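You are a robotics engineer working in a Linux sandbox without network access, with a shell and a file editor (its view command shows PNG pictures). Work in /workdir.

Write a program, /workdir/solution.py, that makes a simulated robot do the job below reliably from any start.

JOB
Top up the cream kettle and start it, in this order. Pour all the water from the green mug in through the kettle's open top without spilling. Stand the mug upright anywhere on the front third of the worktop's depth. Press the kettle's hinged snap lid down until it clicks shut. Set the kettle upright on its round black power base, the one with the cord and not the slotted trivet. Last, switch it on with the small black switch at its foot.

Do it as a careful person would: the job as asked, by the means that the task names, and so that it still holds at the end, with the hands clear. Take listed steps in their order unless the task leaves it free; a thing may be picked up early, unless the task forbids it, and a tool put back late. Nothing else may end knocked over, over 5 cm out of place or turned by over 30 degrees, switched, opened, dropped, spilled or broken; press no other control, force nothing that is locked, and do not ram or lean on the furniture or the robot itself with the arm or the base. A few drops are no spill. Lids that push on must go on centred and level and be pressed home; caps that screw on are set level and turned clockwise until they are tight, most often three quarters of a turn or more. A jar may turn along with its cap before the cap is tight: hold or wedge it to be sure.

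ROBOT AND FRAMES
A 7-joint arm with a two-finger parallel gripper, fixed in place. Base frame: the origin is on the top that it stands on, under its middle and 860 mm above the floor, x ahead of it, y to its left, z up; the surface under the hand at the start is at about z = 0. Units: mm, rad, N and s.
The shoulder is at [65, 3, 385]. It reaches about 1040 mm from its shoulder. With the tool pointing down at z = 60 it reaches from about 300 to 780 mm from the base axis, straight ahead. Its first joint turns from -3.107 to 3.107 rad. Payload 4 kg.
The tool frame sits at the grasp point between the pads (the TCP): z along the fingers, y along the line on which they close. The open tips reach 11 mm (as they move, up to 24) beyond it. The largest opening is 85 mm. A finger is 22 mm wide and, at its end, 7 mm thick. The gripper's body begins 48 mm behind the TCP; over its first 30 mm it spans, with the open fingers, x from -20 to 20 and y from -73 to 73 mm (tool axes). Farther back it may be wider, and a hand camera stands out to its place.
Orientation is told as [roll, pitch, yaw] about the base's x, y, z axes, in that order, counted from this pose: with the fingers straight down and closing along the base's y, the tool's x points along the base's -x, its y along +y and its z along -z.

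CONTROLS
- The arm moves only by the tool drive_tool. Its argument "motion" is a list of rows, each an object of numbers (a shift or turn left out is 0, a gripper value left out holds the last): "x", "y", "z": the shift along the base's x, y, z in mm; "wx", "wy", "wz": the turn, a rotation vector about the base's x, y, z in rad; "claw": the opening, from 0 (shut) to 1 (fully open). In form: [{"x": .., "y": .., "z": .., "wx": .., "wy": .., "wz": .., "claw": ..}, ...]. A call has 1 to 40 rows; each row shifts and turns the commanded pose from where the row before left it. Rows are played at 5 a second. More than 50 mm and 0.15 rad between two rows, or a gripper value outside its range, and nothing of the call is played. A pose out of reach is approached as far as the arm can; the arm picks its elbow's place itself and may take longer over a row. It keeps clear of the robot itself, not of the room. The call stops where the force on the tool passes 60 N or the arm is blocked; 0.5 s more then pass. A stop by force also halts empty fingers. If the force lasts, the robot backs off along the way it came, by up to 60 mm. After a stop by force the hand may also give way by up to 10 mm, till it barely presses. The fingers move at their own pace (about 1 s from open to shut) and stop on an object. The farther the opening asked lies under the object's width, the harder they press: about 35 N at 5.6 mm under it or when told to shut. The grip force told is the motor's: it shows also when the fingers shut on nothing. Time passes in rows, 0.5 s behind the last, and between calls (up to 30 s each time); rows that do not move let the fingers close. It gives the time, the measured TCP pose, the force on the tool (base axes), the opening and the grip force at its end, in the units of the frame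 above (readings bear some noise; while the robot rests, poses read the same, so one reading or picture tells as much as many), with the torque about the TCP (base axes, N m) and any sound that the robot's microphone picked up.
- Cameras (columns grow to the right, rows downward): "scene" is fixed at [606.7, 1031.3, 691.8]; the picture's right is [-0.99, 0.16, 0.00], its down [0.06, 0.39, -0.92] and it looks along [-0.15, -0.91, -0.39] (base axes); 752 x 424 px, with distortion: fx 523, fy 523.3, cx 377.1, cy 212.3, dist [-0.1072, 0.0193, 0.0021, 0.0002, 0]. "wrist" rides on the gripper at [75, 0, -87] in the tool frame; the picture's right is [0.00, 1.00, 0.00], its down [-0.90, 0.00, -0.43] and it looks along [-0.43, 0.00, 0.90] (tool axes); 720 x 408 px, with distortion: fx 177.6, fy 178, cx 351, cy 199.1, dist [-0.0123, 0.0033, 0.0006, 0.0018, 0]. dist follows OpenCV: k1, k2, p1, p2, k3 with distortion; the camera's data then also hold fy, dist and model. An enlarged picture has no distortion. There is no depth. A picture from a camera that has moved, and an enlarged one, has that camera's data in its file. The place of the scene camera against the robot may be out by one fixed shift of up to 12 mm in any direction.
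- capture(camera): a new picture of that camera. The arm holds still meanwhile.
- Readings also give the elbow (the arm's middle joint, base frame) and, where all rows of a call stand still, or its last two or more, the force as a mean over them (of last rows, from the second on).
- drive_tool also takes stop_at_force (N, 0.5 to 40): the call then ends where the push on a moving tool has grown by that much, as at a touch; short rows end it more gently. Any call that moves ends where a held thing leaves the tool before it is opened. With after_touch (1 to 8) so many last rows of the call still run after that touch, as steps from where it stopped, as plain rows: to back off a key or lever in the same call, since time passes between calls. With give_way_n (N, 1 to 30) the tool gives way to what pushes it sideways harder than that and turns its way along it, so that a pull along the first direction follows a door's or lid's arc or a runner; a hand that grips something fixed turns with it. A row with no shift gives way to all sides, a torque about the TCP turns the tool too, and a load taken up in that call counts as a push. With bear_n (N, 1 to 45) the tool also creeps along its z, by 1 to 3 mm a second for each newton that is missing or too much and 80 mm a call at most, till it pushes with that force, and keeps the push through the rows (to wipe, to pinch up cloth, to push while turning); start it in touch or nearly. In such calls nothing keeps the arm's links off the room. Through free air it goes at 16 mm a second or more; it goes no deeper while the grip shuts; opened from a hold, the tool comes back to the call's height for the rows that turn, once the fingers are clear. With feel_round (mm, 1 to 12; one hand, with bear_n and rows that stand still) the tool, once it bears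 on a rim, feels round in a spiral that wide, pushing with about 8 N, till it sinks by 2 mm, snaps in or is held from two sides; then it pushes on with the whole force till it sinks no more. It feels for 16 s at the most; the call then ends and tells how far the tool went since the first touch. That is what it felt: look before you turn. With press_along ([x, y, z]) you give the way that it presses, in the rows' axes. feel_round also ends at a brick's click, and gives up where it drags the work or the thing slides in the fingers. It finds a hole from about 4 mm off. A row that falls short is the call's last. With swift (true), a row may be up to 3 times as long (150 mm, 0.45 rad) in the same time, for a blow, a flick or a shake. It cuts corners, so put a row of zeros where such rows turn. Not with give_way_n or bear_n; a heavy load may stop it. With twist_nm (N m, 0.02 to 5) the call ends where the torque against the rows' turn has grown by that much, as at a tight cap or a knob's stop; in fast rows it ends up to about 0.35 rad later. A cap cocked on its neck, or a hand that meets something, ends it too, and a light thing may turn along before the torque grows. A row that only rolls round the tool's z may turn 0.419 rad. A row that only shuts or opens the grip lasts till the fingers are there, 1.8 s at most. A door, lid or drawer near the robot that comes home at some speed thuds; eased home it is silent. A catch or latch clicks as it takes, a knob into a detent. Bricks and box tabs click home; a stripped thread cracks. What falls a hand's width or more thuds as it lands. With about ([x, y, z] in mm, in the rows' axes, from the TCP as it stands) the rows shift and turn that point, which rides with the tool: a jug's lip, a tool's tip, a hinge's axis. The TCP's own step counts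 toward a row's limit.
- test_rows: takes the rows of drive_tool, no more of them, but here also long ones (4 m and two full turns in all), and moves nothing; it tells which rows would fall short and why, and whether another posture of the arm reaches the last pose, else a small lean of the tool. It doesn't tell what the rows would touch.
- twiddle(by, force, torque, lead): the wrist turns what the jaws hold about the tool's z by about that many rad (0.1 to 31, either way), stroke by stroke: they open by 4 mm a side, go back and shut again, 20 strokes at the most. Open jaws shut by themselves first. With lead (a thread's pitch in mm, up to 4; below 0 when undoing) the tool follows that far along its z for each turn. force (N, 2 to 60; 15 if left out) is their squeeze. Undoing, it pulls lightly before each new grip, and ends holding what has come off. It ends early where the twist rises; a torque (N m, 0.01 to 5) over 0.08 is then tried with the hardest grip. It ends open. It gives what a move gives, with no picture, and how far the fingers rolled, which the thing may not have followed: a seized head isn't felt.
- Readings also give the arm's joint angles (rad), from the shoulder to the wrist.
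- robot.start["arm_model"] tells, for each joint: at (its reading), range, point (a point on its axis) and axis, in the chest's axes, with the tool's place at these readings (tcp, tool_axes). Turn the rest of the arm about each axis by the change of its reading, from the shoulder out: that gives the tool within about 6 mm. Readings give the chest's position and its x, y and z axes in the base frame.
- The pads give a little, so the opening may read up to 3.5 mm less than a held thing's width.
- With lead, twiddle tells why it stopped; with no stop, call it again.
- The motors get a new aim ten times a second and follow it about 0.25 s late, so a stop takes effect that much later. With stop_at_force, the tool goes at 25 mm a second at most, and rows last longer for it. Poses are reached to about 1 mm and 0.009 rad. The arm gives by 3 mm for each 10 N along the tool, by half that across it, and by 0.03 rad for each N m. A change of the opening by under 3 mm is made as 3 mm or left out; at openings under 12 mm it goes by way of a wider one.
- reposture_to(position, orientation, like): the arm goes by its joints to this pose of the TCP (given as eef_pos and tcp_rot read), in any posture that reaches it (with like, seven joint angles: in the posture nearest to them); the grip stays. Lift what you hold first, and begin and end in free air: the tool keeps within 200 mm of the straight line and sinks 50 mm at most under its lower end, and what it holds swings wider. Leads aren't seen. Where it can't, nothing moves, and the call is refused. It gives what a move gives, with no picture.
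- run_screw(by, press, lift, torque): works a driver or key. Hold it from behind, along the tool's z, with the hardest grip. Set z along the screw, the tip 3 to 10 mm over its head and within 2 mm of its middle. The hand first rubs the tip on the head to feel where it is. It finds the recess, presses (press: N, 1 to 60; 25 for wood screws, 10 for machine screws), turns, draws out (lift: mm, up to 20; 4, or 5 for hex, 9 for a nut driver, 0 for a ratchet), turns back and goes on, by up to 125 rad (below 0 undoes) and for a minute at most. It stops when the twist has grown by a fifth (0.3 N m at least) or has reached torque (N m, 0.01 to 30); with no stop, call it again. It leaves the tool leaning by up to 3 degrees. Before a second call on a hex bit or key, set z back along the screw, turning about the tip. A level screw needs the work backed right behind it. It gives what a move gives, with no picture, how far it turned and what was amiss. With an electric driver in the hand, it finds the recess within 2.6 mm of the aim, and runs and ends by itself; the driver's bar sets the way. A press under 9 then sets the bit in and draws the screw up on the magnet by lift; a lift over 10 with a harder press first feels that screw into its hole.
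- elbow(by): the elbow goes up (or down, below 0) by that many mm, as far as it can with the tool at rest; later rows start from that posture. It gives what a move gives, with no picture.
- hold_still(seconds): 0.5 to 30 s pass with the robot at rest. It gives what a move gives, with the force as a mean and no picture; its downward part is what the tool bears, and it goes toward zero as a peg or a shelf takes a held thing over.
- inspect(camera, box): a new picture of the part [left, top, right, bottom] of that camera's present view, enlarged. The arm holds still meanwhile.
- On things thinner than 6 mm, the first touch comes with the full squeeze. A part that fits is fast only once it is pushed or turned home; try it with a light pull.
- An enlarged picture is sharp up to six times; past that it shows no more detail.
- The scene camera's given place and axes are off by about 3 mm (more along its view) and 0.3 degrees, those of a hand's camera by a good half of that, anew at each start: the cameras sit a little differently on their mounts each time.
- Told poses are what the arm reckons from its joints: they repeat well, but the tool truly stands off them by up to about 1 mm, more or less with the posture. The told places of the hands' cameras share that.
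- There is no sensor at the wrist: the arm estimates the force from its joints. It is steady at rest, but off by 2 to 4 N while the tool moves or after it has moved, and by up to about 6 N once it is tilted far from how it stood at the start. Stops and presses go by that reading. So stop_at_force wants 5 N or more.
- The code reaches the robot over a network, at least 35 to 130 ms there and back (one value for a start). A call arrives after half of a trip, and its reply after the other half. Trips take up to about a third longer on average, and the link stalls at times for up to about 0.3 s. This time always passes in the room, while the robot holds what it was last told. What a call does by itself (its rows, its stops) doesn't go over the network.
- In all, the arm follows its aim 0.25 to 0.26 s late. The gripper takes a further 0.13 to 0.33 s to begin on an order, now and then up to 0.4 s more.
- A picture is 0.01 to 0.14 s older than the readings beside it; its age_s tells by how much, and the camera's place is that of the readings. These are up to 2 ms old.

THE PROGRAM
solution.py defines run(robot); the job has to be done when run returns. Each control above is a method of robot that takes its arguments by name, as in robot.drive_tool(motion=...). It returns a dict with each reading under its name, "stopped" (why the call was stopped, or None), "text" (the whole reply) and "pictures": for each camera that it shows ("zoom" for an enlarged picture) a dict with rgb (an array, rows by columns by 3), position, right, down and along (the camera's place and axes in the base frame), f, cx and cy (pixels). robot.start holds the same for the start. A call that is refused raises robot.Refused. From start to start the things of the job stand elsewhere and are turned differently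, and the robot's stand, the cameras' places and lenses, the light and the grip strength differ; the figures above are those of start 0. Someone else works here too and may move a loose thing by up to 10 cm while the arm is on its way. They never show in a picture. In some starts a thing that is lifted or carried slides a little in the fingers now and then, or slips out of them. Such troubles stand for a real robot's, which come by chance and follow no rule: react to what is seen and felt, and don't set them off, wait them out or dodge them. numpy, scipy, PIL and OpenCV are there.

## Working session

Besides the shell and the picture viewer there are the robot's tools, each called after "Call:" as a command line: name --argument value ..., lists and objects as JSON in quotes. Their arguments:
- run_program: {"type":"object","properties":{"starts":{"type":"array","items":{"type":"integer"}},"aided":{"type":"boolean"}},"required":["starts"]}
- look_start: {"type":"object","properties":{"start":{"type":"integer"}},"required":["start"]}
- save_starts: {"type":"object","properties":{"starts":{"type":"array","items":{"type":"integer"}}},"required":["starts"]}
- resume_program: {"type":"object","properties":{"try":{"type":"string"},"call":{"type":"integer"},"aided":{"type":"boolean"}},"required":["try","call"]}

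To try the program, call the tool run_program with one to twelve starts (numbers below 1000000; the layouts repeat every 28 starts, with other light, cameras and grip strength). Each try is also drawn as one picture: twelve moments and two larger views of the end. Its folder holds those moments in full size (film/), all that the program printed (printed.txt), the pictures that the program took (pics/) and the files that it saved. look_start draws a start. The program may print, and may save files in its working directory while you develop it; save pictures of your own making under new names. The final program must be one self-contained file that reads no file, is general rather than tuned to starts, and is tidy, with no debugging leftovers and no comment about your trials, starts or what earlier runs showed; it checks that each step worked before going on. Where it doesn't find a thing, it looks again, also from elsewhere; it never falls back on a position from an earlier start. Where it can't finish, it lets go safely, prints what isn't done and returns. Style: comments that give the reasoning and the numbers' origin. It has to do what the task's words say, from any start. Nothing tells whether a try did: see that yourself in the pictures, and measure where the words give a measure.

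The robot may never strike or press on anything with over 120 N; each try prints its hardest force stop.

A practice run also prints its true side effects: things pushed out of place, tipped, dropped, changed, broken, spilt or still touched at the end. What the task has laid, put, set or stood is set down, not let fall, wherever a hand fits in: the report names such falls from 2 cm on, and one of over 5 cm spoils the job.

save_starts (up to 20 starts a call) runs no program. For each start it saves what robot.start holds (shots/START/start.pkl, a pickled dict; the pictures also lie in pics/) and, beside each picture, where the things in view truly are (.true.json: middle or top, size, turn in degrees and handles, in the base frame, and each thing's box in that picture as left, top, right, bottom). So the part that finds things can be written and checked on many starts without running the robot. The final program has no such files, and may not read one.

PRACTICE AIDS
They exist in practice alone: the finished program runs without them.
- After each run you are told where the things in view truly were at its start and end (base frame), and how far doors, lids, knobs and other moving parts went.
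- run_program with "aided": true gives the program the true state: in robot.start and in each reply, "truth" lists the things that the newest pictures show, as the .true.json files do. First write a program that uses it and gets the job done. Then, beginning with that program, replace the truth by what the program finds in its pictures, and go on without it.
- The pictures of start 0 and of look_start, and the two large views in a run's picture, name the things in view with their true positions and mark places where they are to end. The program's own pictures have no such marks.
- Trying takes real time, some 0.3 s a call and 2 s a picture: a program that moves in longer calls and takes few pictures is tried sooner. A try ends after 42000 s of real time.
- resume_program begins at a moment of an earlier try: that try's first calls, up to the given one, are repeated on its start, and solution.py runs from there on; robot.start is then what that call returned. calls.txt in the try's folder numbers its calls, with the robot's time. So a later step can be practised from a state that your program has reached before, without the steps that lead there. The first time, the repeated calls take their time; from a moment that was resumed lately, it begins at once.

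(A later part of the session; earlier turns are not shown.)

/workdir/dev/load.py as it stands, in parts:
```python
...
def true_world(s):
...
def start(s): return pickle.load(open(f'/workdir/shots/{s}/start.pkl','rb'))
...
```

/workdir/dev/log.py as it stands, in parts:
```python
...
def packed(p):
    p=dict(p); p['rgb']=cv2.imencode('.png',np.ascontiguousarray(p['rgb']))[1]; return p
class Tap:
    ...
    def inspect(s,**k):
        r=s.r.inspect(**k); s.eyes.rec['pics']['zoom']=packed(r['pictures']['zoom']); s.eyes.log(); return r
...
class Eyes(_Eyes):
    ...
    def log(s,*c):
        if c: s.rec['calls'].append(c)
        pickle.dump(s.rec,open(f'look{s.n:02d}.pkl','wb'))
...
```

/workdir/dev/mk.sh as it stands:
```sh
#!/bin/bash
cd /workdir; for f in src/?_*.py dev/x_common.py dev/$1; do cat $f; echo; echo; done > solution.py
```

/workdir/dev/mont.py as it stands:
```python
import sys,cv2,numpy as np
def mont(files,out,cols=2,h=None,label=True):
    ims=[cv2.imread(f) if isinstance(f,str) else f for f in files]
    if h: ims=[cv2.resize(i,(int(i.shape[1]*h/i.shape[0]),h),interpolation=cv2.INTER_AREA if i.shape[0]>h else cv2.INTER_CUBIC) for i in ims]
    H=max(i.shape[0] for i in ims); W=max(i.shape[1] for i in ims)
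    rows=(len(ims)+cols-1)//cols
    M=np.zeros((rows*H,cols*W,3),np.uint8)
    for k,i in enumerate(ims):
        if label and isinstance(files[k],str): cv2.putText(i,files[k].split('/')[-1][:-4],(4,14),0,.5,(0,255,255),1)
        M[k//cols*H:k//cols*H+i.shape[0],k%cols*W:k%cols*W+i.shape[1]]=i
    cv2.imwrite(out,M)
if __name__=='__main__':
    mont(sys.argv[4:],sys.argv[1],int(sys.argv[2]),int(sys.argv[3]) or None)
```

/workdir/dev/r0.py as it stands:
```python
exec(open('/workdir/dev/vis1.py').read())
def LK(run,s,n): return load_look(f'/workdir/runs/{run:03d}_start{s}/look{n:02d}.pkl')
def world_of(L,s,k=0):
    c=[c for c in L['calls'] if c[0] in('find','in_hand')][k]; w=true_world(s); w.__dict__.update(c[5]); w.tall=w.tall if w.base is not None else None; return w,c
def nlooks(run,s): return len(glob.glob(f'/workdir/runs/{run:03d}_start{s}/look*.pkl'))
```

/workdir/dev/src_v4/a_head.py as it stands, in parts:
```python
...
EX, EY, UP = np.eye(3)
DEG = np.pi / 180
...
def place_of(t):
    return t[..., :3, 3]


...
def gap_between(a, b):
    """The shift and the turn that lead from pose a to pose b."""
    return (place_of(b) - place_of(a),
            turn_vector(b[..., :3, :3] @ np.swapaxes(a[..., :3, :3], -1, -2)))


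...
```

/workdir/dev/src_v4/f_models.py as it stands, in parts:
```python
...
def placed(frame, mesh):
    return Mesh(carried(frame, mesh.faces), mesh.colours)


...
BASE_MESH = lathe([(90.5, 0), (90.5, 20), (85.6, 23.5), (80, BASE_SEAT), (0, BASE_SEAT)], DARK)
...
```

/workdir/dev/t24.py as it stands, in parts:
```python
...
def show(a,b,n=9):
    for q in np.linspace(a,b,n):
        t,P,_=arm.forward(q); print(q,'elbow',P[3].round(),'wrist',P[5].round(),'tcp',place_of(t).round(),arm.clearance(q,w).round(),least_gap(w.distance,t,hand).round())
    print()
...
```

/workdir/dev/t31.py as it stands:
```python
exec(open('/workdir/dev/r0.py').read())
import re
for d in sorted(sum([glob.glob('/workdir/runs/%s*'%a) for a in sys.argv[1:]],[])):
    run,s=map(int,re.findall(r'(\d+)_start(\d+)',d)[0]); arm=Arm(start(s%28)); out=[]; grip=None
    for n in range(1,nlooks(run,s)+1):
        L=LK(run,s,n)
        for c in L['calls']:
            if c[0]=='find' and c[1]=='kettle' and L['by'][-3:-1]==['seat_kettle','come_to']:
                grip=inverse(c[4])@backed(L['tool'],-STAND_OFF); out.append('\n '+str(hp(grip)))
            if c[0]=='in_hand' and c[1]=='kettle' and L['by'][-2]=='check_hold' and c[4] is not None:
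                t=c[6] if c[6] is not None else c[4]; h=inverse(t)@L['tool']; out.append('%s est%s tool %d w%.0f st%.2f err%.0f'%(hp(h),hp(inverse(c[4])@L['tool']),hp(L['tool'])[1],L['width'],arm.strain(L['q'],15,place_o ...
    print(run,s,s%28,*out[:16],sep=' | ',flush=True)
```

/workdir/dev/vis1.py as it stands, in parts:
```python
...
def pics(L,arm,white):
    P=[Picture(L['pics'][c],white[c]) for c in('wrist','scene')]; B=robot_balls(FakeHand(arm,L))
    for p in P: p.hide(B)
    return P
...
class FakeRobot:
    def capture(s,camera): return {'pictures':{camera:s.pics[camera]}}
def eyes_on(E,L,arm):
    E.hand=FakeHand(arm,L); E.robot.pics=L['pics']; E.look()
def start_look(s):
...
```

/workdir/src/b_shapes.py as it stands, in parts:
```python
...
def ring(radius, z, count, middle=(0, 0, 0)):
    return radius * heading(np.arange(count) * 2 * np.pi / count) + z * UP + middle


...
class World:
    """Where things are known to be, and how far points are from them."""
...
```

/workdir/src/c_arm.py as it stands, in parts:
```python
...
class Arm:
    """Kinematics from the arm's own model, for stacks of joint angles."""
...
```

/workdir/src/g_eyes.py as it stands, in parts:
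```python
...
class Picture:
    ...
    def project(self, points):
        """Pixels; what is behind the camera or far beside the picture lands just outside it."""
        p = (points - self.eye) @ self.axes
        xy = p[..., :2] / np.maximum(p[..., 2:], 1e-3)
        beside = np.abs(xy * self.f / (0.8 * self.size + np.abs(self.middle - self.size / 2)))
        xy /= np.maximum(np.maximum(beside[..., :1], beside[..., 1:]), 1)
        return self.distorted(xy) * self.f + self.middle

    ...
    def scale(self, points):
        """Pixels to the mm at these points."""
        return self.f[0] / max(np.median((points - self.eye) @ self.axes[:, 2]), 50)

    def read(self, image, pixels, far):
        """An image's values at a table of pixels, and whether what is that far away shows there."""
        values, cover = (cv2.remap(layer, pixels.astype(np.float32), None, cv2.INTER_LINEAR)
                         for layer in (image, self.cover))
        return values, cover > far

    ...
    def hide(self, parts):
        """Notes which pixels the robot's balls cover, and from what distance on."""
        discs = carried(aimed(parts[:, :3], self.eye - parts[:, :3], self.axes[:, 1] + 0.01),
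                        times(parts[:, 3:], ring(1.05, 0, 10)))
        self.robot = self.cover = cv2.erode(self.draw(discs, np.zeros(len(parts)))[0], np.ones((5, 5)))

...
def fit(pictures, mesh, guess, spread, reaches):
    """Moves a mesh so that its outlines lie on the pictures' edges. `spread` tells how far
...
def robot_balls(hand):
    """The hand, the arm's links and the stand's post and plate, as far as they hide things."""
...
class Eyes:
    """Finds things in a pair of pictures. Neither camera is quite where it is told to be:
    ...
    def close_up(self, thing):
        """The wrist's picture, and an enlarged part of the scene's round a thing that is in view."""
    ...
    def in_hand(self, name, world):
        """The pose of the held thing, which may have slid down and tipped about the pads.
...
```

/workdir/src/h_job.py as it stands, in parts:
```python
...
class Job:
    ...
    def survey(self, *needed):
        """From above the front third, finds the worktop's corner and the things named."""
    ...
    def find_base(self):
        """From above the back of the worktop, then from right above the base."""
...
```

Call:
resume_program --try "042_start660" --call 71 --aided true

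```text
start 660: the program ran to its end; ended at 284 s after 85 calls; force stops 0; side effects: none; picture: runs/046_start660/film.png
truly, at the start (base frame, mm): mug middle [305.0, 18.0, 48.0], turned -47.0 degrees; kettle middle [573.0, 8.0, 98.0], turned -7.0 degrees; kettle lid middle [595.0, 6.0, 256.0], turned to 81.9 degrees (shut 0.0, open 82.0); kettle base top [717.0, -496.0, 17.0], turned -180.0 degrees; kettle switch middle [586.0, -90.0, 22.0], turned to -0.0 degrees (shut 0.0, open 14.0); tumbler middle [400.0, -560.0, 626.0], turned 180.0 degrees; mug middle [260.0, -560.0, 628.0], turned 155.0 degrees; onion middle [345.0, -350.0, 61.0], turned -180.0 degrees; garlic bulb middle [340.0, -240.0, 48.0], turned -180.0 degrees
truly, at the end (base frame, mm): mug middle [248.0, -34.0, 48.0], turned -60.0 degrees; kettle middle [691.0, -492.0, 114.0], turned 171.0 degrees; kettle lid middle [718.0, -497.0, 215.0], turned to -0.0 degrees (shut 0.0, open 82.0); kettle switch middle [682.0, -394.0, 29.0], turned to 14.0 degrees (shut 0.0, open 14.0); aubergine middle [520.0, -350.0, 62.0], turned -168.0 degrees; kettle base middle [717.0, -496.0, 12.0], turned 160.0 degrees; aubergine middle [499.0, -235.0, 63.0], turned 172.0 degrees; wooden board middle [470.0, -290.0, 11.0], turned -177.0 degrees; kettle base plug middle [550.0, -631.0, 160.0], turned -180.0 degrees; kettle base cord middle [575.0, -604.0, 38.0]; trivet middle [420.0, -525.0, 9.0], turned -180.0 degrees; onion middle [345.0, -350.0, 61.0], turned -180.0 degrees; garlic bulb middle [340.0, -240.0, 48.0], turned -180.0 degrees; top wide drawer middle [612.0, -96.0, -128.0], slid to 0.0 (shut 0.0, open 380.0)
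truly, parts that move: kettle lid turns from 0 (shut) to 82 (open) degrees: 81.9 at the start, -0 to 81.9 on the way, -0 at the end; kettle switch turns from 0 (shut) to 14 (open) degrees: -0 at the start, -0 to 14 on the way, 14 at the end; top wide drawer slides from 0 (shut) to 380 (open) mm: 0 at the start, 0 to 0 on the way, 0 at the end
Done.
calls 85 real 230 cpu 18
```

Call:
resume_program --try "042_start661" --call 75 --aided true

```text
start 661: the program ran to its end; ended at 253 s after 65 calls; force stops 0; side effects: none; picture: runs/047_start661/film.png
truly, at the start (base frame, mm): mug middle [426.0, 13.0, 48.0], turned 118.0 degrees; kettle middle [732.0, 41.0, 98.0], turned -178.0 degrees; worktop top [114.0, -32.0, 0.0], turned 180.0 degrees; kettle lid middle [710.0, 40.0, 256.0], turned to 81.9 degrees (shut 0.0, open 82.0); kettle base top [767.0, -496.0, 17.0], turned 180.0 degrees; kettle switch middle [705.0, 137.0, 22.0], turned to -0.0 degrees (shut 0.0, open 14.0)
truly, at the end (base frame, mm): mug middle [372.0, -5.0, 48.0], turned 111.0 degrees; kettle middle [740.0, -509.0, 114.0], turned -165.0 degrees; worktop top [114.0, -32.0, 0.0], turned 180.0 degrees; kettle lid middle [767.0, -502.0, 215.0], turned to -0.0 degrees (shut 0.0, open 82.0); kettle switch middle [693.0, -422.0, 29.0], turned to 14.0 degrees (shut 0.0, open 14.0); aubergine middle [569.0, -350.0, 62.0], turned -168.0 degrees; kettle base middle [767.0, -496.0, 12.0], turned 160.0 degrees; aubergine middle [549.0, -235.0, 63.0], turned 172.0 degrees; wooden board middle [520.0, -290.0, 11.0], turned -177.0 degrees; kettle base plug middle [600.0, -631.0, 160.0], turned 180.0 degrees; kettle base cord middle [625.0, -604.0, 38.0]; trivet middle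 [470.0, -525.0, 9.0], turned 180.0 degrees; onion middle [395.0, -350.0, 61.0], turned 180.0 degrees; garlic bulb middle [390.0, -240.0, 48.0], turned 180.0 degrees; top wide drawer middle [662.0, -96.0, -128.0], slid to 0.0 (shut 0.0, open 380.0)
truly, parts that move: kettle lid turns from 0 (shut) to 82 (open) degrees: 81.9 at the start, -0 to 81.9 on the way, -0 at the end; kettle switch turns from 0 (shut) to 14 (open) degrees: -0 at the start, -0 to 14 on the way, 14 at the end; top wide drawer slides from 0 (shut) to 380 (open) mm: 0 at the start, 0 to 0 on the way, 0 at the end; kitchen scale tare button slides from 0 (shut) to 2 (open) mm: -0 at the start, -0 to -0 on the way, -0 at the end
Done.
calls 65 real 166 cpu 26
```

Call:
resume_program --try "042_start659" --call 71 --aided true

```text
start 659: the program ran to its end; ended at 313 s after 91 calls; force stops 0; side effects: none; picture: runs/048_start659/film.png
truly, at the start (base frame, mm): mug middle [398.0, -1.0, 48.0], turned -101.0 degrees; kettle middle [625.0, -12.0, 98.0], turned -7.0 degrees; worktop top [114.0, -32.0, 0.0], turned 180.0 degrees; kettle lid middle [647.0, -14.0, 256.0], turned to 81.9 degrees (shut 0.0, open 82.0); kettle base top [767.0, -496.0, 17.0], turned 180.0 degrees; kettle switch middle [637.0, -111.0, 22.0], turned to -0.0 degrees (shut 0.0, open 14.0); tumbler middle [450.0, -560.0, 626.0], turned 180.0 degrees; mug middle [310.0, -560.0, 628.0], turned 155.0 degrees; garlic bulb middle [390.0, -240.0, 48.0], turned 180.0 degrees; aubergine middle [549.0, -235.0, 63.0], turned 172.0 degrees
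truly, at the end (base frame, mm): mug middle [213.0, -32.0, 48.0], turned -151.0 degrees; kettle middle [739.0, -509.0, 114.0], turned -167.0 degrees; worktop top [114.0, -32.0, 0.0], turned 180.0 degrees; kettle lid middle [766.0, -503.0, 215.0], turned to -0.0 degrees (shut 0.0, open 82.0); kettle switch middle [694.0, -421.0, 29.0], turned to 14.0 degrees (shut 0.0, open 14.0); aubergine middle [569.0, -350.0, 62.0], turned -168.0 degrees; kettle base middle [767.0, -497.0, 12.0], turned 160.0 degrees; kettle base plug middle [600.0, -631.0, 160.0], turned 180.0 degrees; aubergine middle [549.0, -235.0, 63.0], turned 172.0 degrees; kettle base cord middle [625.0, -604.0, 38.0]; wooden board middle [520.0, -290.0, 11.0], turned -177.0 degrees; trivet middle [470.0, -525.0, 9.0], turned 180.0 degrees; onion middle [395.0, -350.0, 61.0], turned 180.0 degrees; garlic bulb middle [390.0, -240.0, 48.0], turned 180.0 degrees; top wide drawer middle [662.0, -96.0, -128.0], slid to 0.0 (shut 0.0, open 380.0)
truly, parts that move: kettle lid turns from 0 (shut) to 82 (open) degrees: 81.9 at the start, -0 to 81.9 on the way, -0 at the end; kettle switch turns from 0 (shut) to 14 (open) degrees: -0 at the start, -0 to 14 on the way, 14 at the end; top wide drawer slides from 0 (shut) to 380 (open) mm: 0 at the start, 0 to 0 on the way, 0 at the end; kitchen scale tare button slides from 0 (shut) to 2 (open) mm: -0 at the start, -0 to -0 on the way, -0 at the end
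Done.
calls 91 real 273 cpu 34
```

```bash
cd /workdir && export OMP_NUM_THREADS=1 OPENBLAS_NUM_THREADS=1 && python3 dev/t31.py 045 046 047 048; grep -h "plan plan seat" runs/04[5-8]*/spy.txt | awk '{printf "%s ",$4}'
```

```text
45 | 650 | 6 | 
 (89, 12) | (91, 11) est(92, 13) tool 12 w41 st0.58 err4 | (90, 12) est(91, 12) tool 12 w41 st0.56 err3 | (92, 13) est(93, 13) tool 13 w41 st1.00 err4 | (93, 12) est(93, 14) tool 13 w41 st0.99 err5
46 | 660 | 16 | 
 (89, 30) | (90, 30) est(88, 30) tool 30 w39 st0.86 err5 | (90, 31) est(90, 31) tool 30 w39 st0.83 err1 | (103, 28) est(103, 28) tool 31 w41 st0.88 err2 | (103, 27) est(103, 28) tool 28 w41 st0.86 err2
47 | 661 | 17 | 
 (89, 21) | (89, 21) est(88, 22) tool 21 w40 st0.86 err3 | (89, 21) est(88, 22) tool 21 w40 st0.84 err2 | (89, 21) est(89, 23) tool 22 w40 st0.94 err6 | (90, 21) est(89, 23) tool 23 w40 st0.95 err6
48 | 659 | 15 | 
 (89, 21) | (90, 21) est(90, 23) tool 21 w41 st0.48 err4 | (90, 21) est(89, 22) tool 21 w41 st0.47 err2 | (96, 23) est(95, 24) tool 23 w42 st0.95 err3 | (96, 23) est(95, 24) tool 24 w42 st0.95 err4
1.67 1.76 0.92 0.68 0.83 0.84 1.22 0.94 
```

```bash
cd /workdir && export OMP_NUM_THREADS=1 OPENBLAS_NUM_THREADS=1 && grep -n "load_look" dev/*.py | grep def; python3 - <<'PY'
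s=open('dev/vis1.py').read()
s=s.replace("    def capture(s,camera): return {'pictures':{camera:s.pics[camera]}}\n","    def capture(s,camera): return {'pictures':{camera:s.pics[camera]}}\n    def inspect(s,camera,box): return {'pictures':{'zoom':s.pics.get('zoom',s.pics['scene'])}}\n")
open('dev/vis1.py','w').write(s)
PY
cat > dev/v25.py <<'PY'
exec(open('/workdir/dev/r0.py').read())
import re
rows={}
_out=Picture.outline
def variant(k,E,name,w):
    def outline(s,mesh,most=600):
        o=_out(s,mesh,most)
        return o._replace(length=o.length/max(s.scale(o.points)/CAP,1)) if len(o.points) else o
    CAP={0:99,1:99,2:1,3:.5}[k]; Picture.outline=outline
    keep=E.pictures
    if k: E.pictures=E.close_up(getattr(w,name))
    cu=E.close_up; E.close_up=lambda t:None; p=E.in_hand(name,w); E.close_up=cu; E.pictures=keep; return p
for d in sorted(sum([glob.glob('/workdir/runs/%s*'%a) for a in sys.argv[1:]],[])):
    run,s=map(int,re.findall(r'(\d+)_start(\d+)',d)[0]); arm=Arm(start(s%28)); cnt=0
    for n in range(1,nlooks(run,s)+1):
        L=LK(run,s,n)
        for c in L['calls']:
            if c[0]=='find' and c[1]=='base' and c[6] is not None: be=(place_of(c[4])-place_of(c[6]))[:2]
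            if c[0]=='in_hand' and c[1]=='kettle' and c[6] is not None and cnt<6:
                cnt+=1; E=Eyes(FakeRobot(),None); E.__dict__.update(L['state']); E.mounts=list(E.mounts); eyes_on(E,L,arm)
                w=World(); w.__dict__.update(c[5]); o=[]
                for k in range(4):
                    t0=time.time(); p=variant(k,E,'kettle',w); e=gap_between(c[6],p) if p is not None else (np.full(3,50),np.full(3,1.)); e=np.r_[e[0],e[1]/DEG]
                    rows.setdefault(k,[]).append(np.r_[e,E.match.quality,time.time()-t0]); o.append('%s q%.2f'%(e.round().astype(int),E.match.quality))
                if place_of(c[6])[1]<-400 and place_of(c[6])[2]<100: print(run,s,n,'base err',be.round(1),*o,sep=' | ')
for k,R in rows.items():
    R=np.array(R); print(k,len(R),'mean',R[:,:6].mean(0).round(1),'sd',R[:,:6].std(0).round(1),'max',np.abs(R[:,:6]).max(0).round(),'q',np.percentile(R[:,6],[0,50]),'t %.1f'%R[:,7].mean())
PY
python3 dev/v25.py 043 044 045 046 047 048
```

```text
dev/looks.py:2:def load_look(f):
dev/r0.py:2:def LK(run,s,n): return load_look(f'/workdir/runs/{run:03d}_start{s}/look{n:02d}.pkl')
43 | 660 | 10 | base err | [ 4.  -0.7] | [ 2  2  1  1 -1  1] q0.17 | [-1  1  0  0  0  0] q0.18 | [-3  1 -1  0  0  0] q0.23 | [-2  1 -1  0  0  0] q0.22
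45 | 650 | 10 | base err | [ 3.  -6.1] | [ 1 -3  0 -1 -1  0] q0.20 | [ 1 -3  0 -1  0 -1] q0.19 | [ 0 -3  0 -1  0  0] q0.20 | [ 0 -2  0 -1  0 -1] q0.18
46 | 660 | 12 | base err | [ 3.3 -0.4] | [-2 -1  0  0  0  0] q0.27 | [-2  3  0  0  0  0] q0.26 | [-2  3  0  1  0  0] q0.27 | [-1  2  0  0  0  0] q0.26
47 | 661 | 10 | base err | [ 2.9 -4.9] | [ 3 -6  2 -2 -1  0] q0.20 | [ 2 -3  2 -1 -1  0] q0.22 | [ 2 -4  2 -1 -1  0] q0.26 | [ 2 -4  2 -1 -1  0] q0.24
48 | 659 | 12 | base err | [ 4.8 -4.1] | [ 3 -1  1  0 -1  0] q0.20 | [ 2 -1  0  0  0  1] q0.24 | [ 1 -1  0  0  0  1] q0.28 | [2 0 0 0 0 1] q0.27
0 26 mean [ 1.1 -1.3  1.  -0.4 -0.6  0.1] sd [1.5 2.5 1.  0.7 0.5 0.7] max [4. 6. 3. 2. 1. 2.] q [0.15 0.22] t 1.9
1 26 mean [ 0.3 -1.   0.5 -0.3 -0.3  0.1] sd [1.3 2.  1.1 0.5 0.4 0.5] max [3. 5. 3. 1. 1. 1.] q [0.16 0.24] t 1.9
2 26 mean [ 0.3 -1.1  0.5 -0.3 -0.3  0.1] sd [1.3 1.9 1.  0.4 0.4 0.5] max [4. 5. 3. 1. 1. 1.] q [0.19 0.27] t 1.2
3 26 mean [ 0.5 -1.   0.4 -0.3 -0.3  0.1] sd [1.2 1.8 0.9 0.4 0.3 0.5] max [3. 4. 2. 1. 1. 1.] q [0.17 0.26] t 1.4
```

```bash
cd /workdir && export OMP_NUM_THREADS=1 OPENBLAS_NUM_THREADS=1 && cat > dev/v26.py <<'PY'
exec(open('/workdir/dev/r0.py').read())
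import re
ims=[]
for d in sorted(sum([glob.glob('/workdir/runs/%s*'%a) for a in sys.argv[1:]],[])):
    run,s=map(int,re.findall(r'(\d+)_start(\d+)',d)[0]); arm=Arm(start(s%28)); W=true_world(s); o=[]; cnt=0
    for n in range(1,nlooks(run,s)+1):
        L=LK(run,s,n)
        if 'find_base' in L['by'] and cnt<2:
            cnt+=1; E=Eyes(FakeRobot(),None); E.__dict__.update(L['state']); E.mounts=list(E.mounts); eyes_on(E,L,arm)
            c=[c for c in L['calls'] if c[1]=='base'][0]
            for P in ([E.pictures[0]],[E.pictures[1]]):
                m=fit(P,BASE_MESH,W.base,[10,10,0,0,0,0,0,0,0],(8,4,2)); o.append('%s q%.2f'%((place_of(m.pose)-place_of(W.base))[:2].round(1),m.quality))
            o.append('eye%s'%(E.pictures[0].eye-place_of(W.base)).round().astype(int))
            if cnt==2 and len(ims)<6: ims.append(show(E.pictures[0],placed(W.base,BASE_MESH),4))
    print(s,*o,'mount',np.median(E.mounts,0).round(1))
from mont import mont
mont([i[...,::-1].copy() for i in ims],'view/a.png',3,400)
PY
python3 dev/v26.py 042
```

```text
644 [ 3.  -2.7] q0.57 [ 2.7 -0.1] q0.36 eye[-471  150  589] [ 4.3 -1.8] q0.48 [ 2.6 -0.4] q0.36 eye[-60 155 510] mount [-0.5  0.8  1.2]
647 [ 0.3 -6.2] q0.54 [ 0.9 -3.5] q0.28 eye[-403  120  591] [ 4.7 -2.9] q0.42 [ 2.5 -4.9] q0.29 eye[-55  37 511] mount [-0.2 -0.5 -0.3]
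648 [ 1.9 -1.9] q0.49 [ 3.1 -2.6] q0.52 eye[-403  111  590] [ 3.7 -1.5] q0.37 [ 3.  -2.5] q0.53 eye[-55  38 509] mount [-1.9 -0.4  1.2]
650 [ 2.  -7.4] q0.49 [ 3.1 -1.7] q0.17 eye[-487  189  591] [ 5.8 -5.6] q0.38 [ 4.2 -4.8] q0.17 eye[-56 155 511] mount [-0.9 -0.7 -0.7]
652 [ 2.  -0.8] q0.53 [ 3.7 -2.9] q0.06 eye[-351  311  590] [ 2.5 -2.1] q0.41 [ 3.7 -3.7] q0.07 eye[ -1 122 430] mount [ 0.2 -1.2  0.5]
653 [2.9 0.5] q0.52 [ 3.6 -0.3] q0.53 eye[-348  304  590] [ 3.1 -1.9] q0.40 [3.6 0.5] q0.53 eye[-54  37 430] mount [0.5 0.9 0.8]
655 [-4.4 -2.3] q0.54 [-4.3  1.8] q0.30 eye[-413  111  590] [ 3.3 -2. ] q0.43 [-4.4  1.5] q0.30 eye[-61  38 511] mount [0.6 0.4 0. ]
656 [ 3.  -0.4] q0.49 [2.6 1.3] q0.30 eye[-405  110  590] [ 3.  -1.9] q0.41 [ 2.4 -1.7] q0.30 eye[  3 119 511] mount [1.6 1.5 0.6]
657 [ 4.1 -4.1] q0.29 [-2.1 -5.9] q0.16 eye[-249  343  510] [ 3.1 -4.9] q0.26 [-1.3 -6.4] q0.15 eye[  7 117 509] mount [-1.4 -0.1 -0.3]
659 [ 5.7 -2.8] q0.55 [ 3.9 -5.8] q0.51 eye[-349  304  587] [ 4.2 -4. ] q0.44 [ 1.7 -2.4] q0.25 eye[  1 117 428] mount [-1.3  0.5  2.8]
660 [ 1.6 -4.6] q0.49 [ 4.  -5.6] q0.44 eye[-410  111  593] [3.1 0.4] q0.44 [ 4.9 -5.7] q0.39 eye[-55  34 515] mount [ 1.2  1.2 -3.5]
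661 [ 1.1 -4.6] q0.50 [ 1.8 -4.3] q0.43 eye[-468  147  591] [ 2.2 -5.3] q0.38 [ 2.9 -5.9] q0.43 eye[ -1 116 431] mount [ 1.4 -0.3 -0.1]
```

View /workdir/view/a.png

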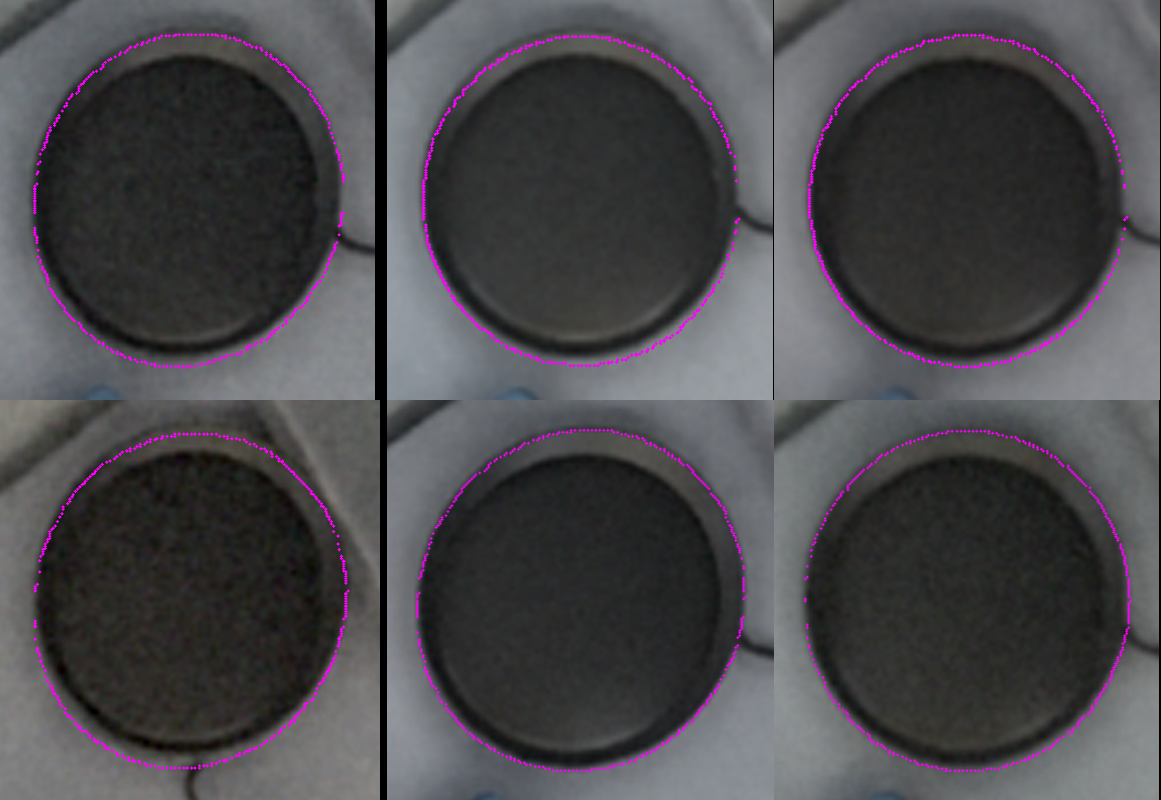

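```bash
cd /workdir && cat > dev/x7.py <<'PY'
exec(open('/workdir/dev/log.py').read())
def _run(robot):
    job=Job(robot); job.survey('mug','kettle'); job.find_base(); E=job.eyes; out={}
    for P,c in zip(E.pictures,('wrist','scene')):
        m=(place_of(job.world.base)+12*UP)[None]; box=np.clip(P.project(m)+np.array([[-135],[135]])*P.scale(m),0,P.size)
        if np.ptp(box,axis=0).min()>20: out['zoom_'+c]=packed(robot.inspect(camera=c,box=box.astype(int).ravel().tolist())['pictures']['zoom'])
    E.rec['pics'].update(out); E.log()
PY
dev/mk.sh x7.py
```

```text
(no output)
```

Call:
run_program --starts '[644,650,647,655,659,661,595,630]' --aided true

```text
start 644: the program ran to its end; ended at 29 s after 21 calls; force stops 0; side effects: none; picture: runs/049_start644/film.png
truly, at the start (base frame, mm): mug middle [357.0, 17.0, 48.0], turned 138.0 degrees; kettle middle [621.0, -1.0, 98.0], turned 155.0 degrees; worktop top [114.0, -32.0, 0.0], turned 180.0 degrees; kettle lid middle [601.0, 8.0, 256.0], turned to 81.9 degrees (shut 0.0, open 82.0); kettle base top [767.0, -496.0, 17.0], turned 180.0 degrees; kettle switch middle [640.0, 97.0, 22.0], turned to -0.0 degrees (shut 0.0, open 14.0)
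truly, at the end (base frame, mm): mug middle [357.0, 17.0, 48.0], turned 138.0 degrees; kettle middle [621.0, -1.0, 98.0], turned 155.0 degrees; worktop top [114.0, -32.0, 0.0], turned 180.0 degrees; kettle lid middle [601.0, 8.0, 256.0], turned to 81.9 degrees (shut 0.0, open 82.0); kettle base top [767.0, -496.0, 17.0], turned 180.0 degrees; kettle switch middle [640.0, 97.0, 22.0], turned to -0.0 degrees (shut 0.0, open 14.0); kettle base plug middle [600.0, -631.0, 160.0], turned 180.0 degrees; aubergine middle [569.0, -350.0, 62.0], turned -168.0 degrees; kettle base middle [767.0, -496.0, 12.0], turned 160.0 degrees; aubergine middle [549.0, -235.0, 63.0], turned 172.0 degrees; kettle base cord middle [625.0, -604.0, 38.0]; wooden board middle [520.0, -290.0, 11.0], turned -177.0 degrees; trivet middle [470.0, -525.0, 9.0], turned 180.0 degrees; tumbler middle [450.0, -560.0, 626.0], turned 180.0 degrees; onion middle [395.0, -350.0, 61.0], turned 180.0 degrees; garlic bulb middle [390.0, -240.0, 48.0], turned 180.0 degrees
truly, parts that move: kettle lid turns from 0 (shut) to 82 (open) degrees: 81.9 at the start, 81.9 to 81.9 on the way, 81.9 at the end; kettle switch turns from 0 (shut) to 14 (open) degrees: -0 at the start, -0 to -0 on the way, -0 at the end
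calls 21 real 45 cpu 10

start 650: the program ran to its end; ended at 26 s after 19 calls; force stops 0; side effects: none; picture: runs/049_start650/film.png
truly, at the start (base frame, mm): mug middle [370.0, 28.0, 48.0], turned -172.0 degrees; kettle middle [669.0, -26.0, 98.0], turned -161.0 degrees; worktop top [114.0, -32.0, 0.0], turned 180.0 degrees; kettle lid middle [649.0, -33.0, 256.0], turned to 81.9 degrees (shut 0.0, open 82.0); kettle base top [784.0, -538.0, 17.0], turned 102.0 degrees; kettle switch middle [615.0, 57.0, 22.0], turned to -0.0 degrees (shut 0.0, open 14.0); tumbler middle [450.0, -560.0, 626.0], turned 180.0 degrees; mug middle [310.0, -560.0, 628.0], turned 155.0 degrees; onion middle [395.0, -350.0, 61.0], turned 180.0 degrees; garlic bulb middle [390.0, -240.0, 48.0], turned 180.0 degrees; aubergine middle [549.0, -235.0, 63.0], turned 172.0 degrees; aubergine middle [569.0, -350.0, 62.0], turned -168.0 degrees
truly, at the end (base frame, mm): mug middle [370.0, 28.0, 48.0], turned -172.0 degrees; kettle middle [669.0, -26.0, 98.0], turned -161.0 degrees; worktop top [114.0, -32.0, 0.0], turned 180.0 degrees; kettle lid middle [649.0, -33.0, 256.0], turned to 81.9 degrees (shut 0.0, open 82.0); kettle base top [784.0, -538.0, 17.0], turned 102.0 degrees; kettle switch middle [615.0, 57.0, 22.0], turned to -0.0 degrees (shut 0.0, open 14.0); aubergine middle [569.0, -350.0, 62.0], turned -168.0 degrees; kettle base plug middle [600.0, -631.0, 160.0], turned 180.0 degrees; tumbler middle [450.0, -560.0, 626.0], turned 180.0 degrees; aubergine middle [549.0, -235.0, 63.0], turned 172.0 degrees; kettle base cord middle [633.0, -548.0, 51.0]; wooden board middle [520.0, -290.0, 11.0], turned -177.0 degrees; kettle base middle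 [784.0, -538.0, 12.0], turned 82.0 degrees
truly, parts that move: kettle lid turns from 0 (shut) to 82 (open) degrees: 81.9 at the start, 81.9 to 81.9 on the way, 81.9 at the end; kettle switch turns from 0 (shut) to 14 (open) degrees: -0 at the start, -0 to -0 on the way, -0 at the end
calls 19 real 48 cpu 10

start 647: the program ran to its end; ended at 27 s after 20 calls; force stops 0; side effects: none; picture: runs/049_start647/film.png
truly, at the start (base frame, mm): mug middle [308.0, -72.0, 48.0], turned -132.0 degrees; kettle middle [699.0, -8.0, 98.0], turned -176.0 degrees; kettle lid middle [677.0, -10.0, 256.0], turned to 81.9 degrees (shut 0.0, open 82.0); kettle base top [667.0, -496.0, 17.0], turned 180.0 degrees; kettle switch middle [668.0, 86.0, 22.0], turned to -0.0 degrees (shut 0.0, open 14.0); tumbler middle [350.0, -560.0, 626.0], turned 180.0 degrees; mug middle [210.0, -560.0, 628.0], turned 155.0 degrees
truly, at the end (base frame, mm): mug middle [308.0, -72.0, 48.0], turned -132.0 degrees; kettle middle [699.0, -8.0, 98.0], turned -176.0 degrees; kettle lid middle [677.0, -10.0, 256.0], turned to 81.9 degrees (shut 0.0, open 82.0); kettle base top [667.0, -496.0, 17.0], turned 180.0 degrees; kettle switch middle [668.0, 86.0, 22.0], turned to -0.0 degrees (shut 0.0, open 14.0); kettle base plug middle [500.0, -631.0, 160.0], turned 180.0 degrees; tumbler middle [350.0, -560.0, 626.0], turned 180.0 degrees; aubergine middle [469.0, -350.0, 62.0], turned -168.0 degrees; aubergine middle [449.0, -235.0, 63.0], turned 172.0 degrees; kettle base cord middle [525.0, -604.0, 38.0]; kettle base middle [667.0, -496.0, 12.0], turned 160.0 degrees; mug middle [210.0, -560.0, 628.0], turned 155.0 degrees; wooden board middle [420.0, -290.0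, 11.0], turned -177.0 degrees
truly, parts that move: kettle lid turns from 0 (shut) to 82 (open) degrees: 81.9 at the start, 81.9 to 81.9 on the way, 81.9 at the end; kettle switch turns from 0 (shut) to 14 (open) degrees: -0 at the start, -0 to -0 on the way, -0 at the end
calls 20 real 50 cpu 10

start 655: the program ran to its end; ended at 26 s after 20 calls; force stops 0; side effects: none; picture: runs/049_start655/film.png
truly, at the start (base frame, mm): mug middle [373.0, -9.0, 48.0], turned -76.0 degrees; kettle middle [581.0, 8.0, 98.0], turned -111.0 degrees; kettle lid middle [573.0, -13.0, 256.0], turned to 81.9 degrees (shut 0.0, open 82.0); kettle base top [717.0, -496.0, 17.0], turned -180.0 degrees; kettle switch middle [482.0, 21.0, 22.0], turned to -0.0 degrees (shut 0.0, open 14.0)
truly, at the end (base frame, mm): mug middle [373.0, -9.0, 48.0], turned -76.0 degrees; kettle middle [581.0, 8.0, 98.0], turned -111.0 degrees; kettle lid middle [573.0, -13.0, 256.0], turned to 81.9 degrees (shut 0.0, open 82.0); kettle base top [717.0, -496.0, 17.0], turned -180.0 degrees; kettle switch middle [482.0, 21.0, 22.0], turned to -0.0 degrees (shut 0.0, open 14.0); kettle base plug middle [550.0, -631.0, 160.0], turned -180.0 degrees; tumbler middle [400.0, -560.0, 626.0], turned 180.0 degrees; aubergine middle [520.0, -350.0, 62.0], turned -168.0 degrees; aubergine middle [499.0, -235.0, 63.0], turned 172.0 degrees; kettle base cord middle [575.0, -604.0, 38.0]; kettle base middle [717.0, -496.0, 12.0], turned 160.0 degrees; mug middle [260.0, -560.0, 628.0], turned 155.0 degrees; wooden board middle [470.0, -290.0, 11.0], turned -177.0 degrees; trivet middle [420.0, -525.0, 9.0], turned -180.0 degrees
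truly, parts that move: kettle lid turns from 0 (shut) to 82 (open) degrees: 81.9 at the start, 81.9 to 81.9 on the way, 81.9 at the end; kettle switch turns from 0 (shut) to 14 (open) degrees: -0 at the start, -0 to -0 on the way, -0 at the end
calls 20 real 44 cpu 10

start 659: the program ran to its end; ended at 29 s after 19 calls; force stops 0; side effects: none; picture: runs/049_start659/film.png
truly, at the start (base frame, mm): mug middle [398.0, -1.0, 48.0], turned -101.0 degrees; kettle middle [625.0, -12.0, 98.0], turned -7.0 degrees; worktop top [114.0, -32.0, 0.0], turned 180.0 degrees; kettle lid middle [647.0, -14.0, 256.0], turned to 81.9 degrees (shut 0.0, open 82.0); kettle base top [767.0, -496.0, 17.0], turned 180.0 degrees; kettle switch middle [637.0, -111.0, 22.0], turned to -0.0 degrees (shut 0.0, open 14.0); tumbler middle [450.0, -560.0, 626.0], turned 180.0 degrees; mug middle [310.0, -560.0, 628.0], turned 155.0 degrees; garlic bulb middle [390.0, -240.0, 48.0], turned 180.0 degrees; aubergine middle [549.0, -235.0, 63.0], turned 172.0 degrees
truly, at the end (base frame, mm): mug middle [398.0, -1.0, 48.0], turned -101.0 degrees; kettle middle [625.0, -12.0, 98.0], turned -7.0 degrees; worktop top [114.0, -32.0, 0.0], turned 180.0 degrees; kettle lid middle [647.0, -14.0, 256.0], turned to 81.9 degrees (shut 0.0, open 82.0); kettle base top [767.0, -496.0, 17.0], turned 180.0 degrees; kettle switch middle [637.0, -111.0, 22.0], turned to -0.0 degrees (shut 0.0, open 14.0); kettle base plug middle [600.0, -631.0, 160.0], turned 180.0 degrees; aubergine middle [569.0, -350.0, 62.0], turned -168.0 degrees; kettle base middle [767.0, -496.0, 12.0], turned 160.0 degrees; kettle base cord middle [625.0, -604.0, 38.0]; aubergine middle [549.0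, -235.0, 63.0], turned 172.0 degrees; wooden board middle [520.0, -290.0, 11.0], turned -177.0 degrees; tumbler middle [450.0, -560.0, 626.0], turned 180.0 degrees; trivet middle [470.0, -525.0, 9.0], turned 180.0 degrees; onion middle [395.0, -350.0, 61.0], turned 180.0 degrees; garlic bulb middle [390.0, -240.0, 48.0], turned 180.0 degrees
truly, parts that move: kettle lid turns from 0 (shut) to 82 (open) degrees: 81.9 at the start, 81.9 to 81.9 on the way, 81.9 at the end; kettle switch turns from 0 (shut) to 14 (open) degrees: -0 at the start, -0 to -0 on the way, -0 at the end
calls 19 real 50 cpu 14

start 661: the program ran to its end; ended at 37 s after 23 calls; force stops 0; side effects: none; picture: runs/049_start661/film.png
truly, at the start (base frame, mm): mug middle [426.0, 13.0, 48.0], turned 118.0 degrees; kettle middle [732.0, 41.0, 98.0], turned -178.0 degrees; worktop top [114.0, -32.0, 0.0], turned 180.0 degrees; kettle lid middle [710.0, 40.0, 256.0], turned to 81.9 degrees (shut 0.0, open 82.0); kettle base top [767.0, -496.0, 17.0], turned 180.0 degrees; kettle switch middle [705.0, 137.0, 22.0], turned to -0.0 degrees (shut 0.0, open 14.0)
truly, at the end (base frame, mm): mug middle [426.0, 13.0, 48.0], turned 118.0 degrees; kettle middle [732.0, 41.0, 98.0], turned -178.0 degrees; worktop top [114.0, -32.0, 0.0], turned 180.0 degrees; kettle lid middle [710.0, 40.0, 256.0], turned to 81.9 degrees (shut 0.0, open 82.0); kettle base top [767.0, -496.0, 17.0], turned 180.0 degrees; kettle switch middle [705.0, 137.0, 22.0], turned to -0.0 degrees (shut 0.0, open 14.0); tumbler middle [450.0, -560.0, 626.0], turned 180.0 degrees
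truly, parts that move: kettle lid turns from 0 (shut) to 82 (open) degrees: 81.9 at the start, 81.9 to 81.9 on the way, 81.9 at the end; kettle switch turns from 0 (shut) to 14 (open) degrees: -0 at the start, -0 to -0 on the way, -0 at the end
calls 23 real 47 cpu 9

start 595: the program ran to its end; ended at 32 s after 21 calls; force stops 0; side effects: none; picture: runs/049_start595/film.png
truly, at the start (base frame, mm): mug middle [314.0, 203.0, 48.0], turned -106.0 degrees; kettle middle [468.0, 484.0, 98.0], turned 136.0 degrees; kettle lid middle [452.0, 499.0, 256.0], turned to 81.9 degrees (shut 0.0, open 82.0); kettle base top [858.0, 156.0, 17.0], turned -135.0 degrees; kettle switch middle [517.0, 571.0, 22.0], turned to -0.0 degrees (shut 0.0, open 14.0)
truly, at the end (base frame, mm): mug middle [314.0, 203.0, 48.0], turned -106.0 degrees; kettle middle [468.0, 484.0, 98.0], turned 136.0 degrees; kettle lid middle [452.0, 499.0, 256.0], turned to 81.9 degrees (shut 0.0, open 82.0); kettle base top [858.0, 156.0, 17.0], turned -135.0 degrees; kettle switch middle [517.0, 571.0, 22.0], turned to -0.0 degrees (shut 0.0, open 14.0); kettle base plug middle [835.0, -57.0, 160.0], turned -135.0 degrees; tumbler middle [679.0, -113.0, 626.0], turned -135.0 degrees; aubergine middle [615.0, 120.0, 62.0], turned -123.0 degrees; aubergine middle [519.0, 187.0, 63.0], turned -143.0 degrees; kettle base cord middle [834.0, -20.0, 38.0]; kettle base middle [858.0, 156.0, 12.0], turned -155.0 degrees; mug middle [580.0, -212.0, 628.0], turned -160.0 degrees; wooden board middle [537.0, 127.0, 11.0], turned -132.0 degrees
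truly, parts that move: kettle lid turns from 0 (shut) to 82 (open) degrees: 81.9 at the start, 81.9 to 81.9 on the way, 81.9 at the end; kettle switch turns from 0 (shut) to 14 (open) degrees: -0 at the start, -0 to -0 on the way, -0 at the end
calls 21 real 56 cpu 12

start 630: the program ran to its end; ended at 35 s after 23 calls; force stops 0; side effects: none; picture: runs/049_start630/film.png
truly, at the start (base frame, mm): mug middle [358.0, 17.0, 48.0], turned 100.0 degrees; kettle middle [720.0, -12.0, 98.0], turned 174.0 degrees; kettle lid middle [698.0, -10.0, 256.0], turned to 81.9 degrees (shut 0.0, open 82.0); kettle base top [717.0, -496.0, 17.0], turned -180.0 degrees; kettle switch middle [706.0, 87.0, 22.0], turned to -0.0 degrees (shut 0.0, open 14.0)
truly, at the end (base frame, mm): mug middle [358.0, 17.0, 48.0], turned 100.0 degrees; kettle middle [720.0, -12.0, 98.0], turned 174.0 degrees; kettle lid middle [698.0, -10.0, 256.0], turned to 81.9 degrees (shut 0.0, open 82.0); kettle base top [717.0, -496.0, 17.0], turned -180.0 degrees; kettle switch middle [706.0, 87.0, 22.0], turned to -0.0 degrees (shut 0.0, open 14.0); aubergine middle [520.0, -350.0, 62.0], turned -168.0 degrees; kettle base plug middle [550.0, -631.0, 160.0], turned -180.0 degrees; aubergine middle [499.0, -235.0, 63.0], turned 172.0 degrees; tumbler middle [400.0, -560.0, 626.0], turned 180.0 degrees; kettle base middle [717.0, -496.0, 12.0], turned 160.0 degrees
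truly, parts that move: kettle lid turns from 0 (shut) to 82 (open) degrees: 81.9 at the start, 81.9 to 81.9 on the way, 81.9 at the end; kettle switch turns from 0 (shut) to 14 (open) degrees: -0 at the start, -0 to -0 on the way, -0 at the end
calls 23 real 56 cpu 10
```

```bash
cd /workdir && export OMP_NUM_THREADS=1 OPENBLAS_NUM_THREADS=1 && cat > dev/v27.py <<'PY'
exec(open('/workdir/dev/r0.py').read())
import re
from mont import mont
def cases():
  for d in sorted(glob.glob('/workdir/runs/049*')):
    run,s=map(int,re.findall(r'(\d+)_start(\d+)',d)[0]); arm=Arm(start(s%28)); W=true_world(s); L=LK(run,s,nlooks(run,s))
    E=Eyes(FakeRobot(),None); E.__dict__.update(L['state']); E.mounts=list(E.mounts); eyes_on(E,L,arm)
    Z=Picture(L['pics']['zoom_wrist'],E.whites[0]); Z.eye=E.pictures[0].eye; Z.hide(robot_balls(E.hand))
    yield s,W,E,L,Z
if __name__=='__main__':
  ims=[]
  for s,W,E,L,Z in cases():
    im=(255*(Z.rgb/255.)**.6).astype(np.uint8)
    for r,z,c in ((89.5,20,(255,0,255)),(80,17,(0,255,0))):
        for p in Z.project(ring(r,z,36,place_of(W.base))): cv2.circle(im,tuple(np.rint(p).astype(int)),2,c,-1)
    ims.append(im); print(s,Z.size,Z.f)
  mont(ims,'view/a.png',4,400)
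PY
python3 dev/v27.py
```

```text
595 [720 411] [719.4 719.4]
630 [720 411] [727.7 727.7]
644 [720 411] [599.5 599.5]
647 [720 411] [726.5 726.5]
650 [720 411] [703.4 703.4]
655 [720 411] [718.9 718.9]
659 [720 411] [599.5 599.5]
661 [720 411] [689.1 689.1]
```

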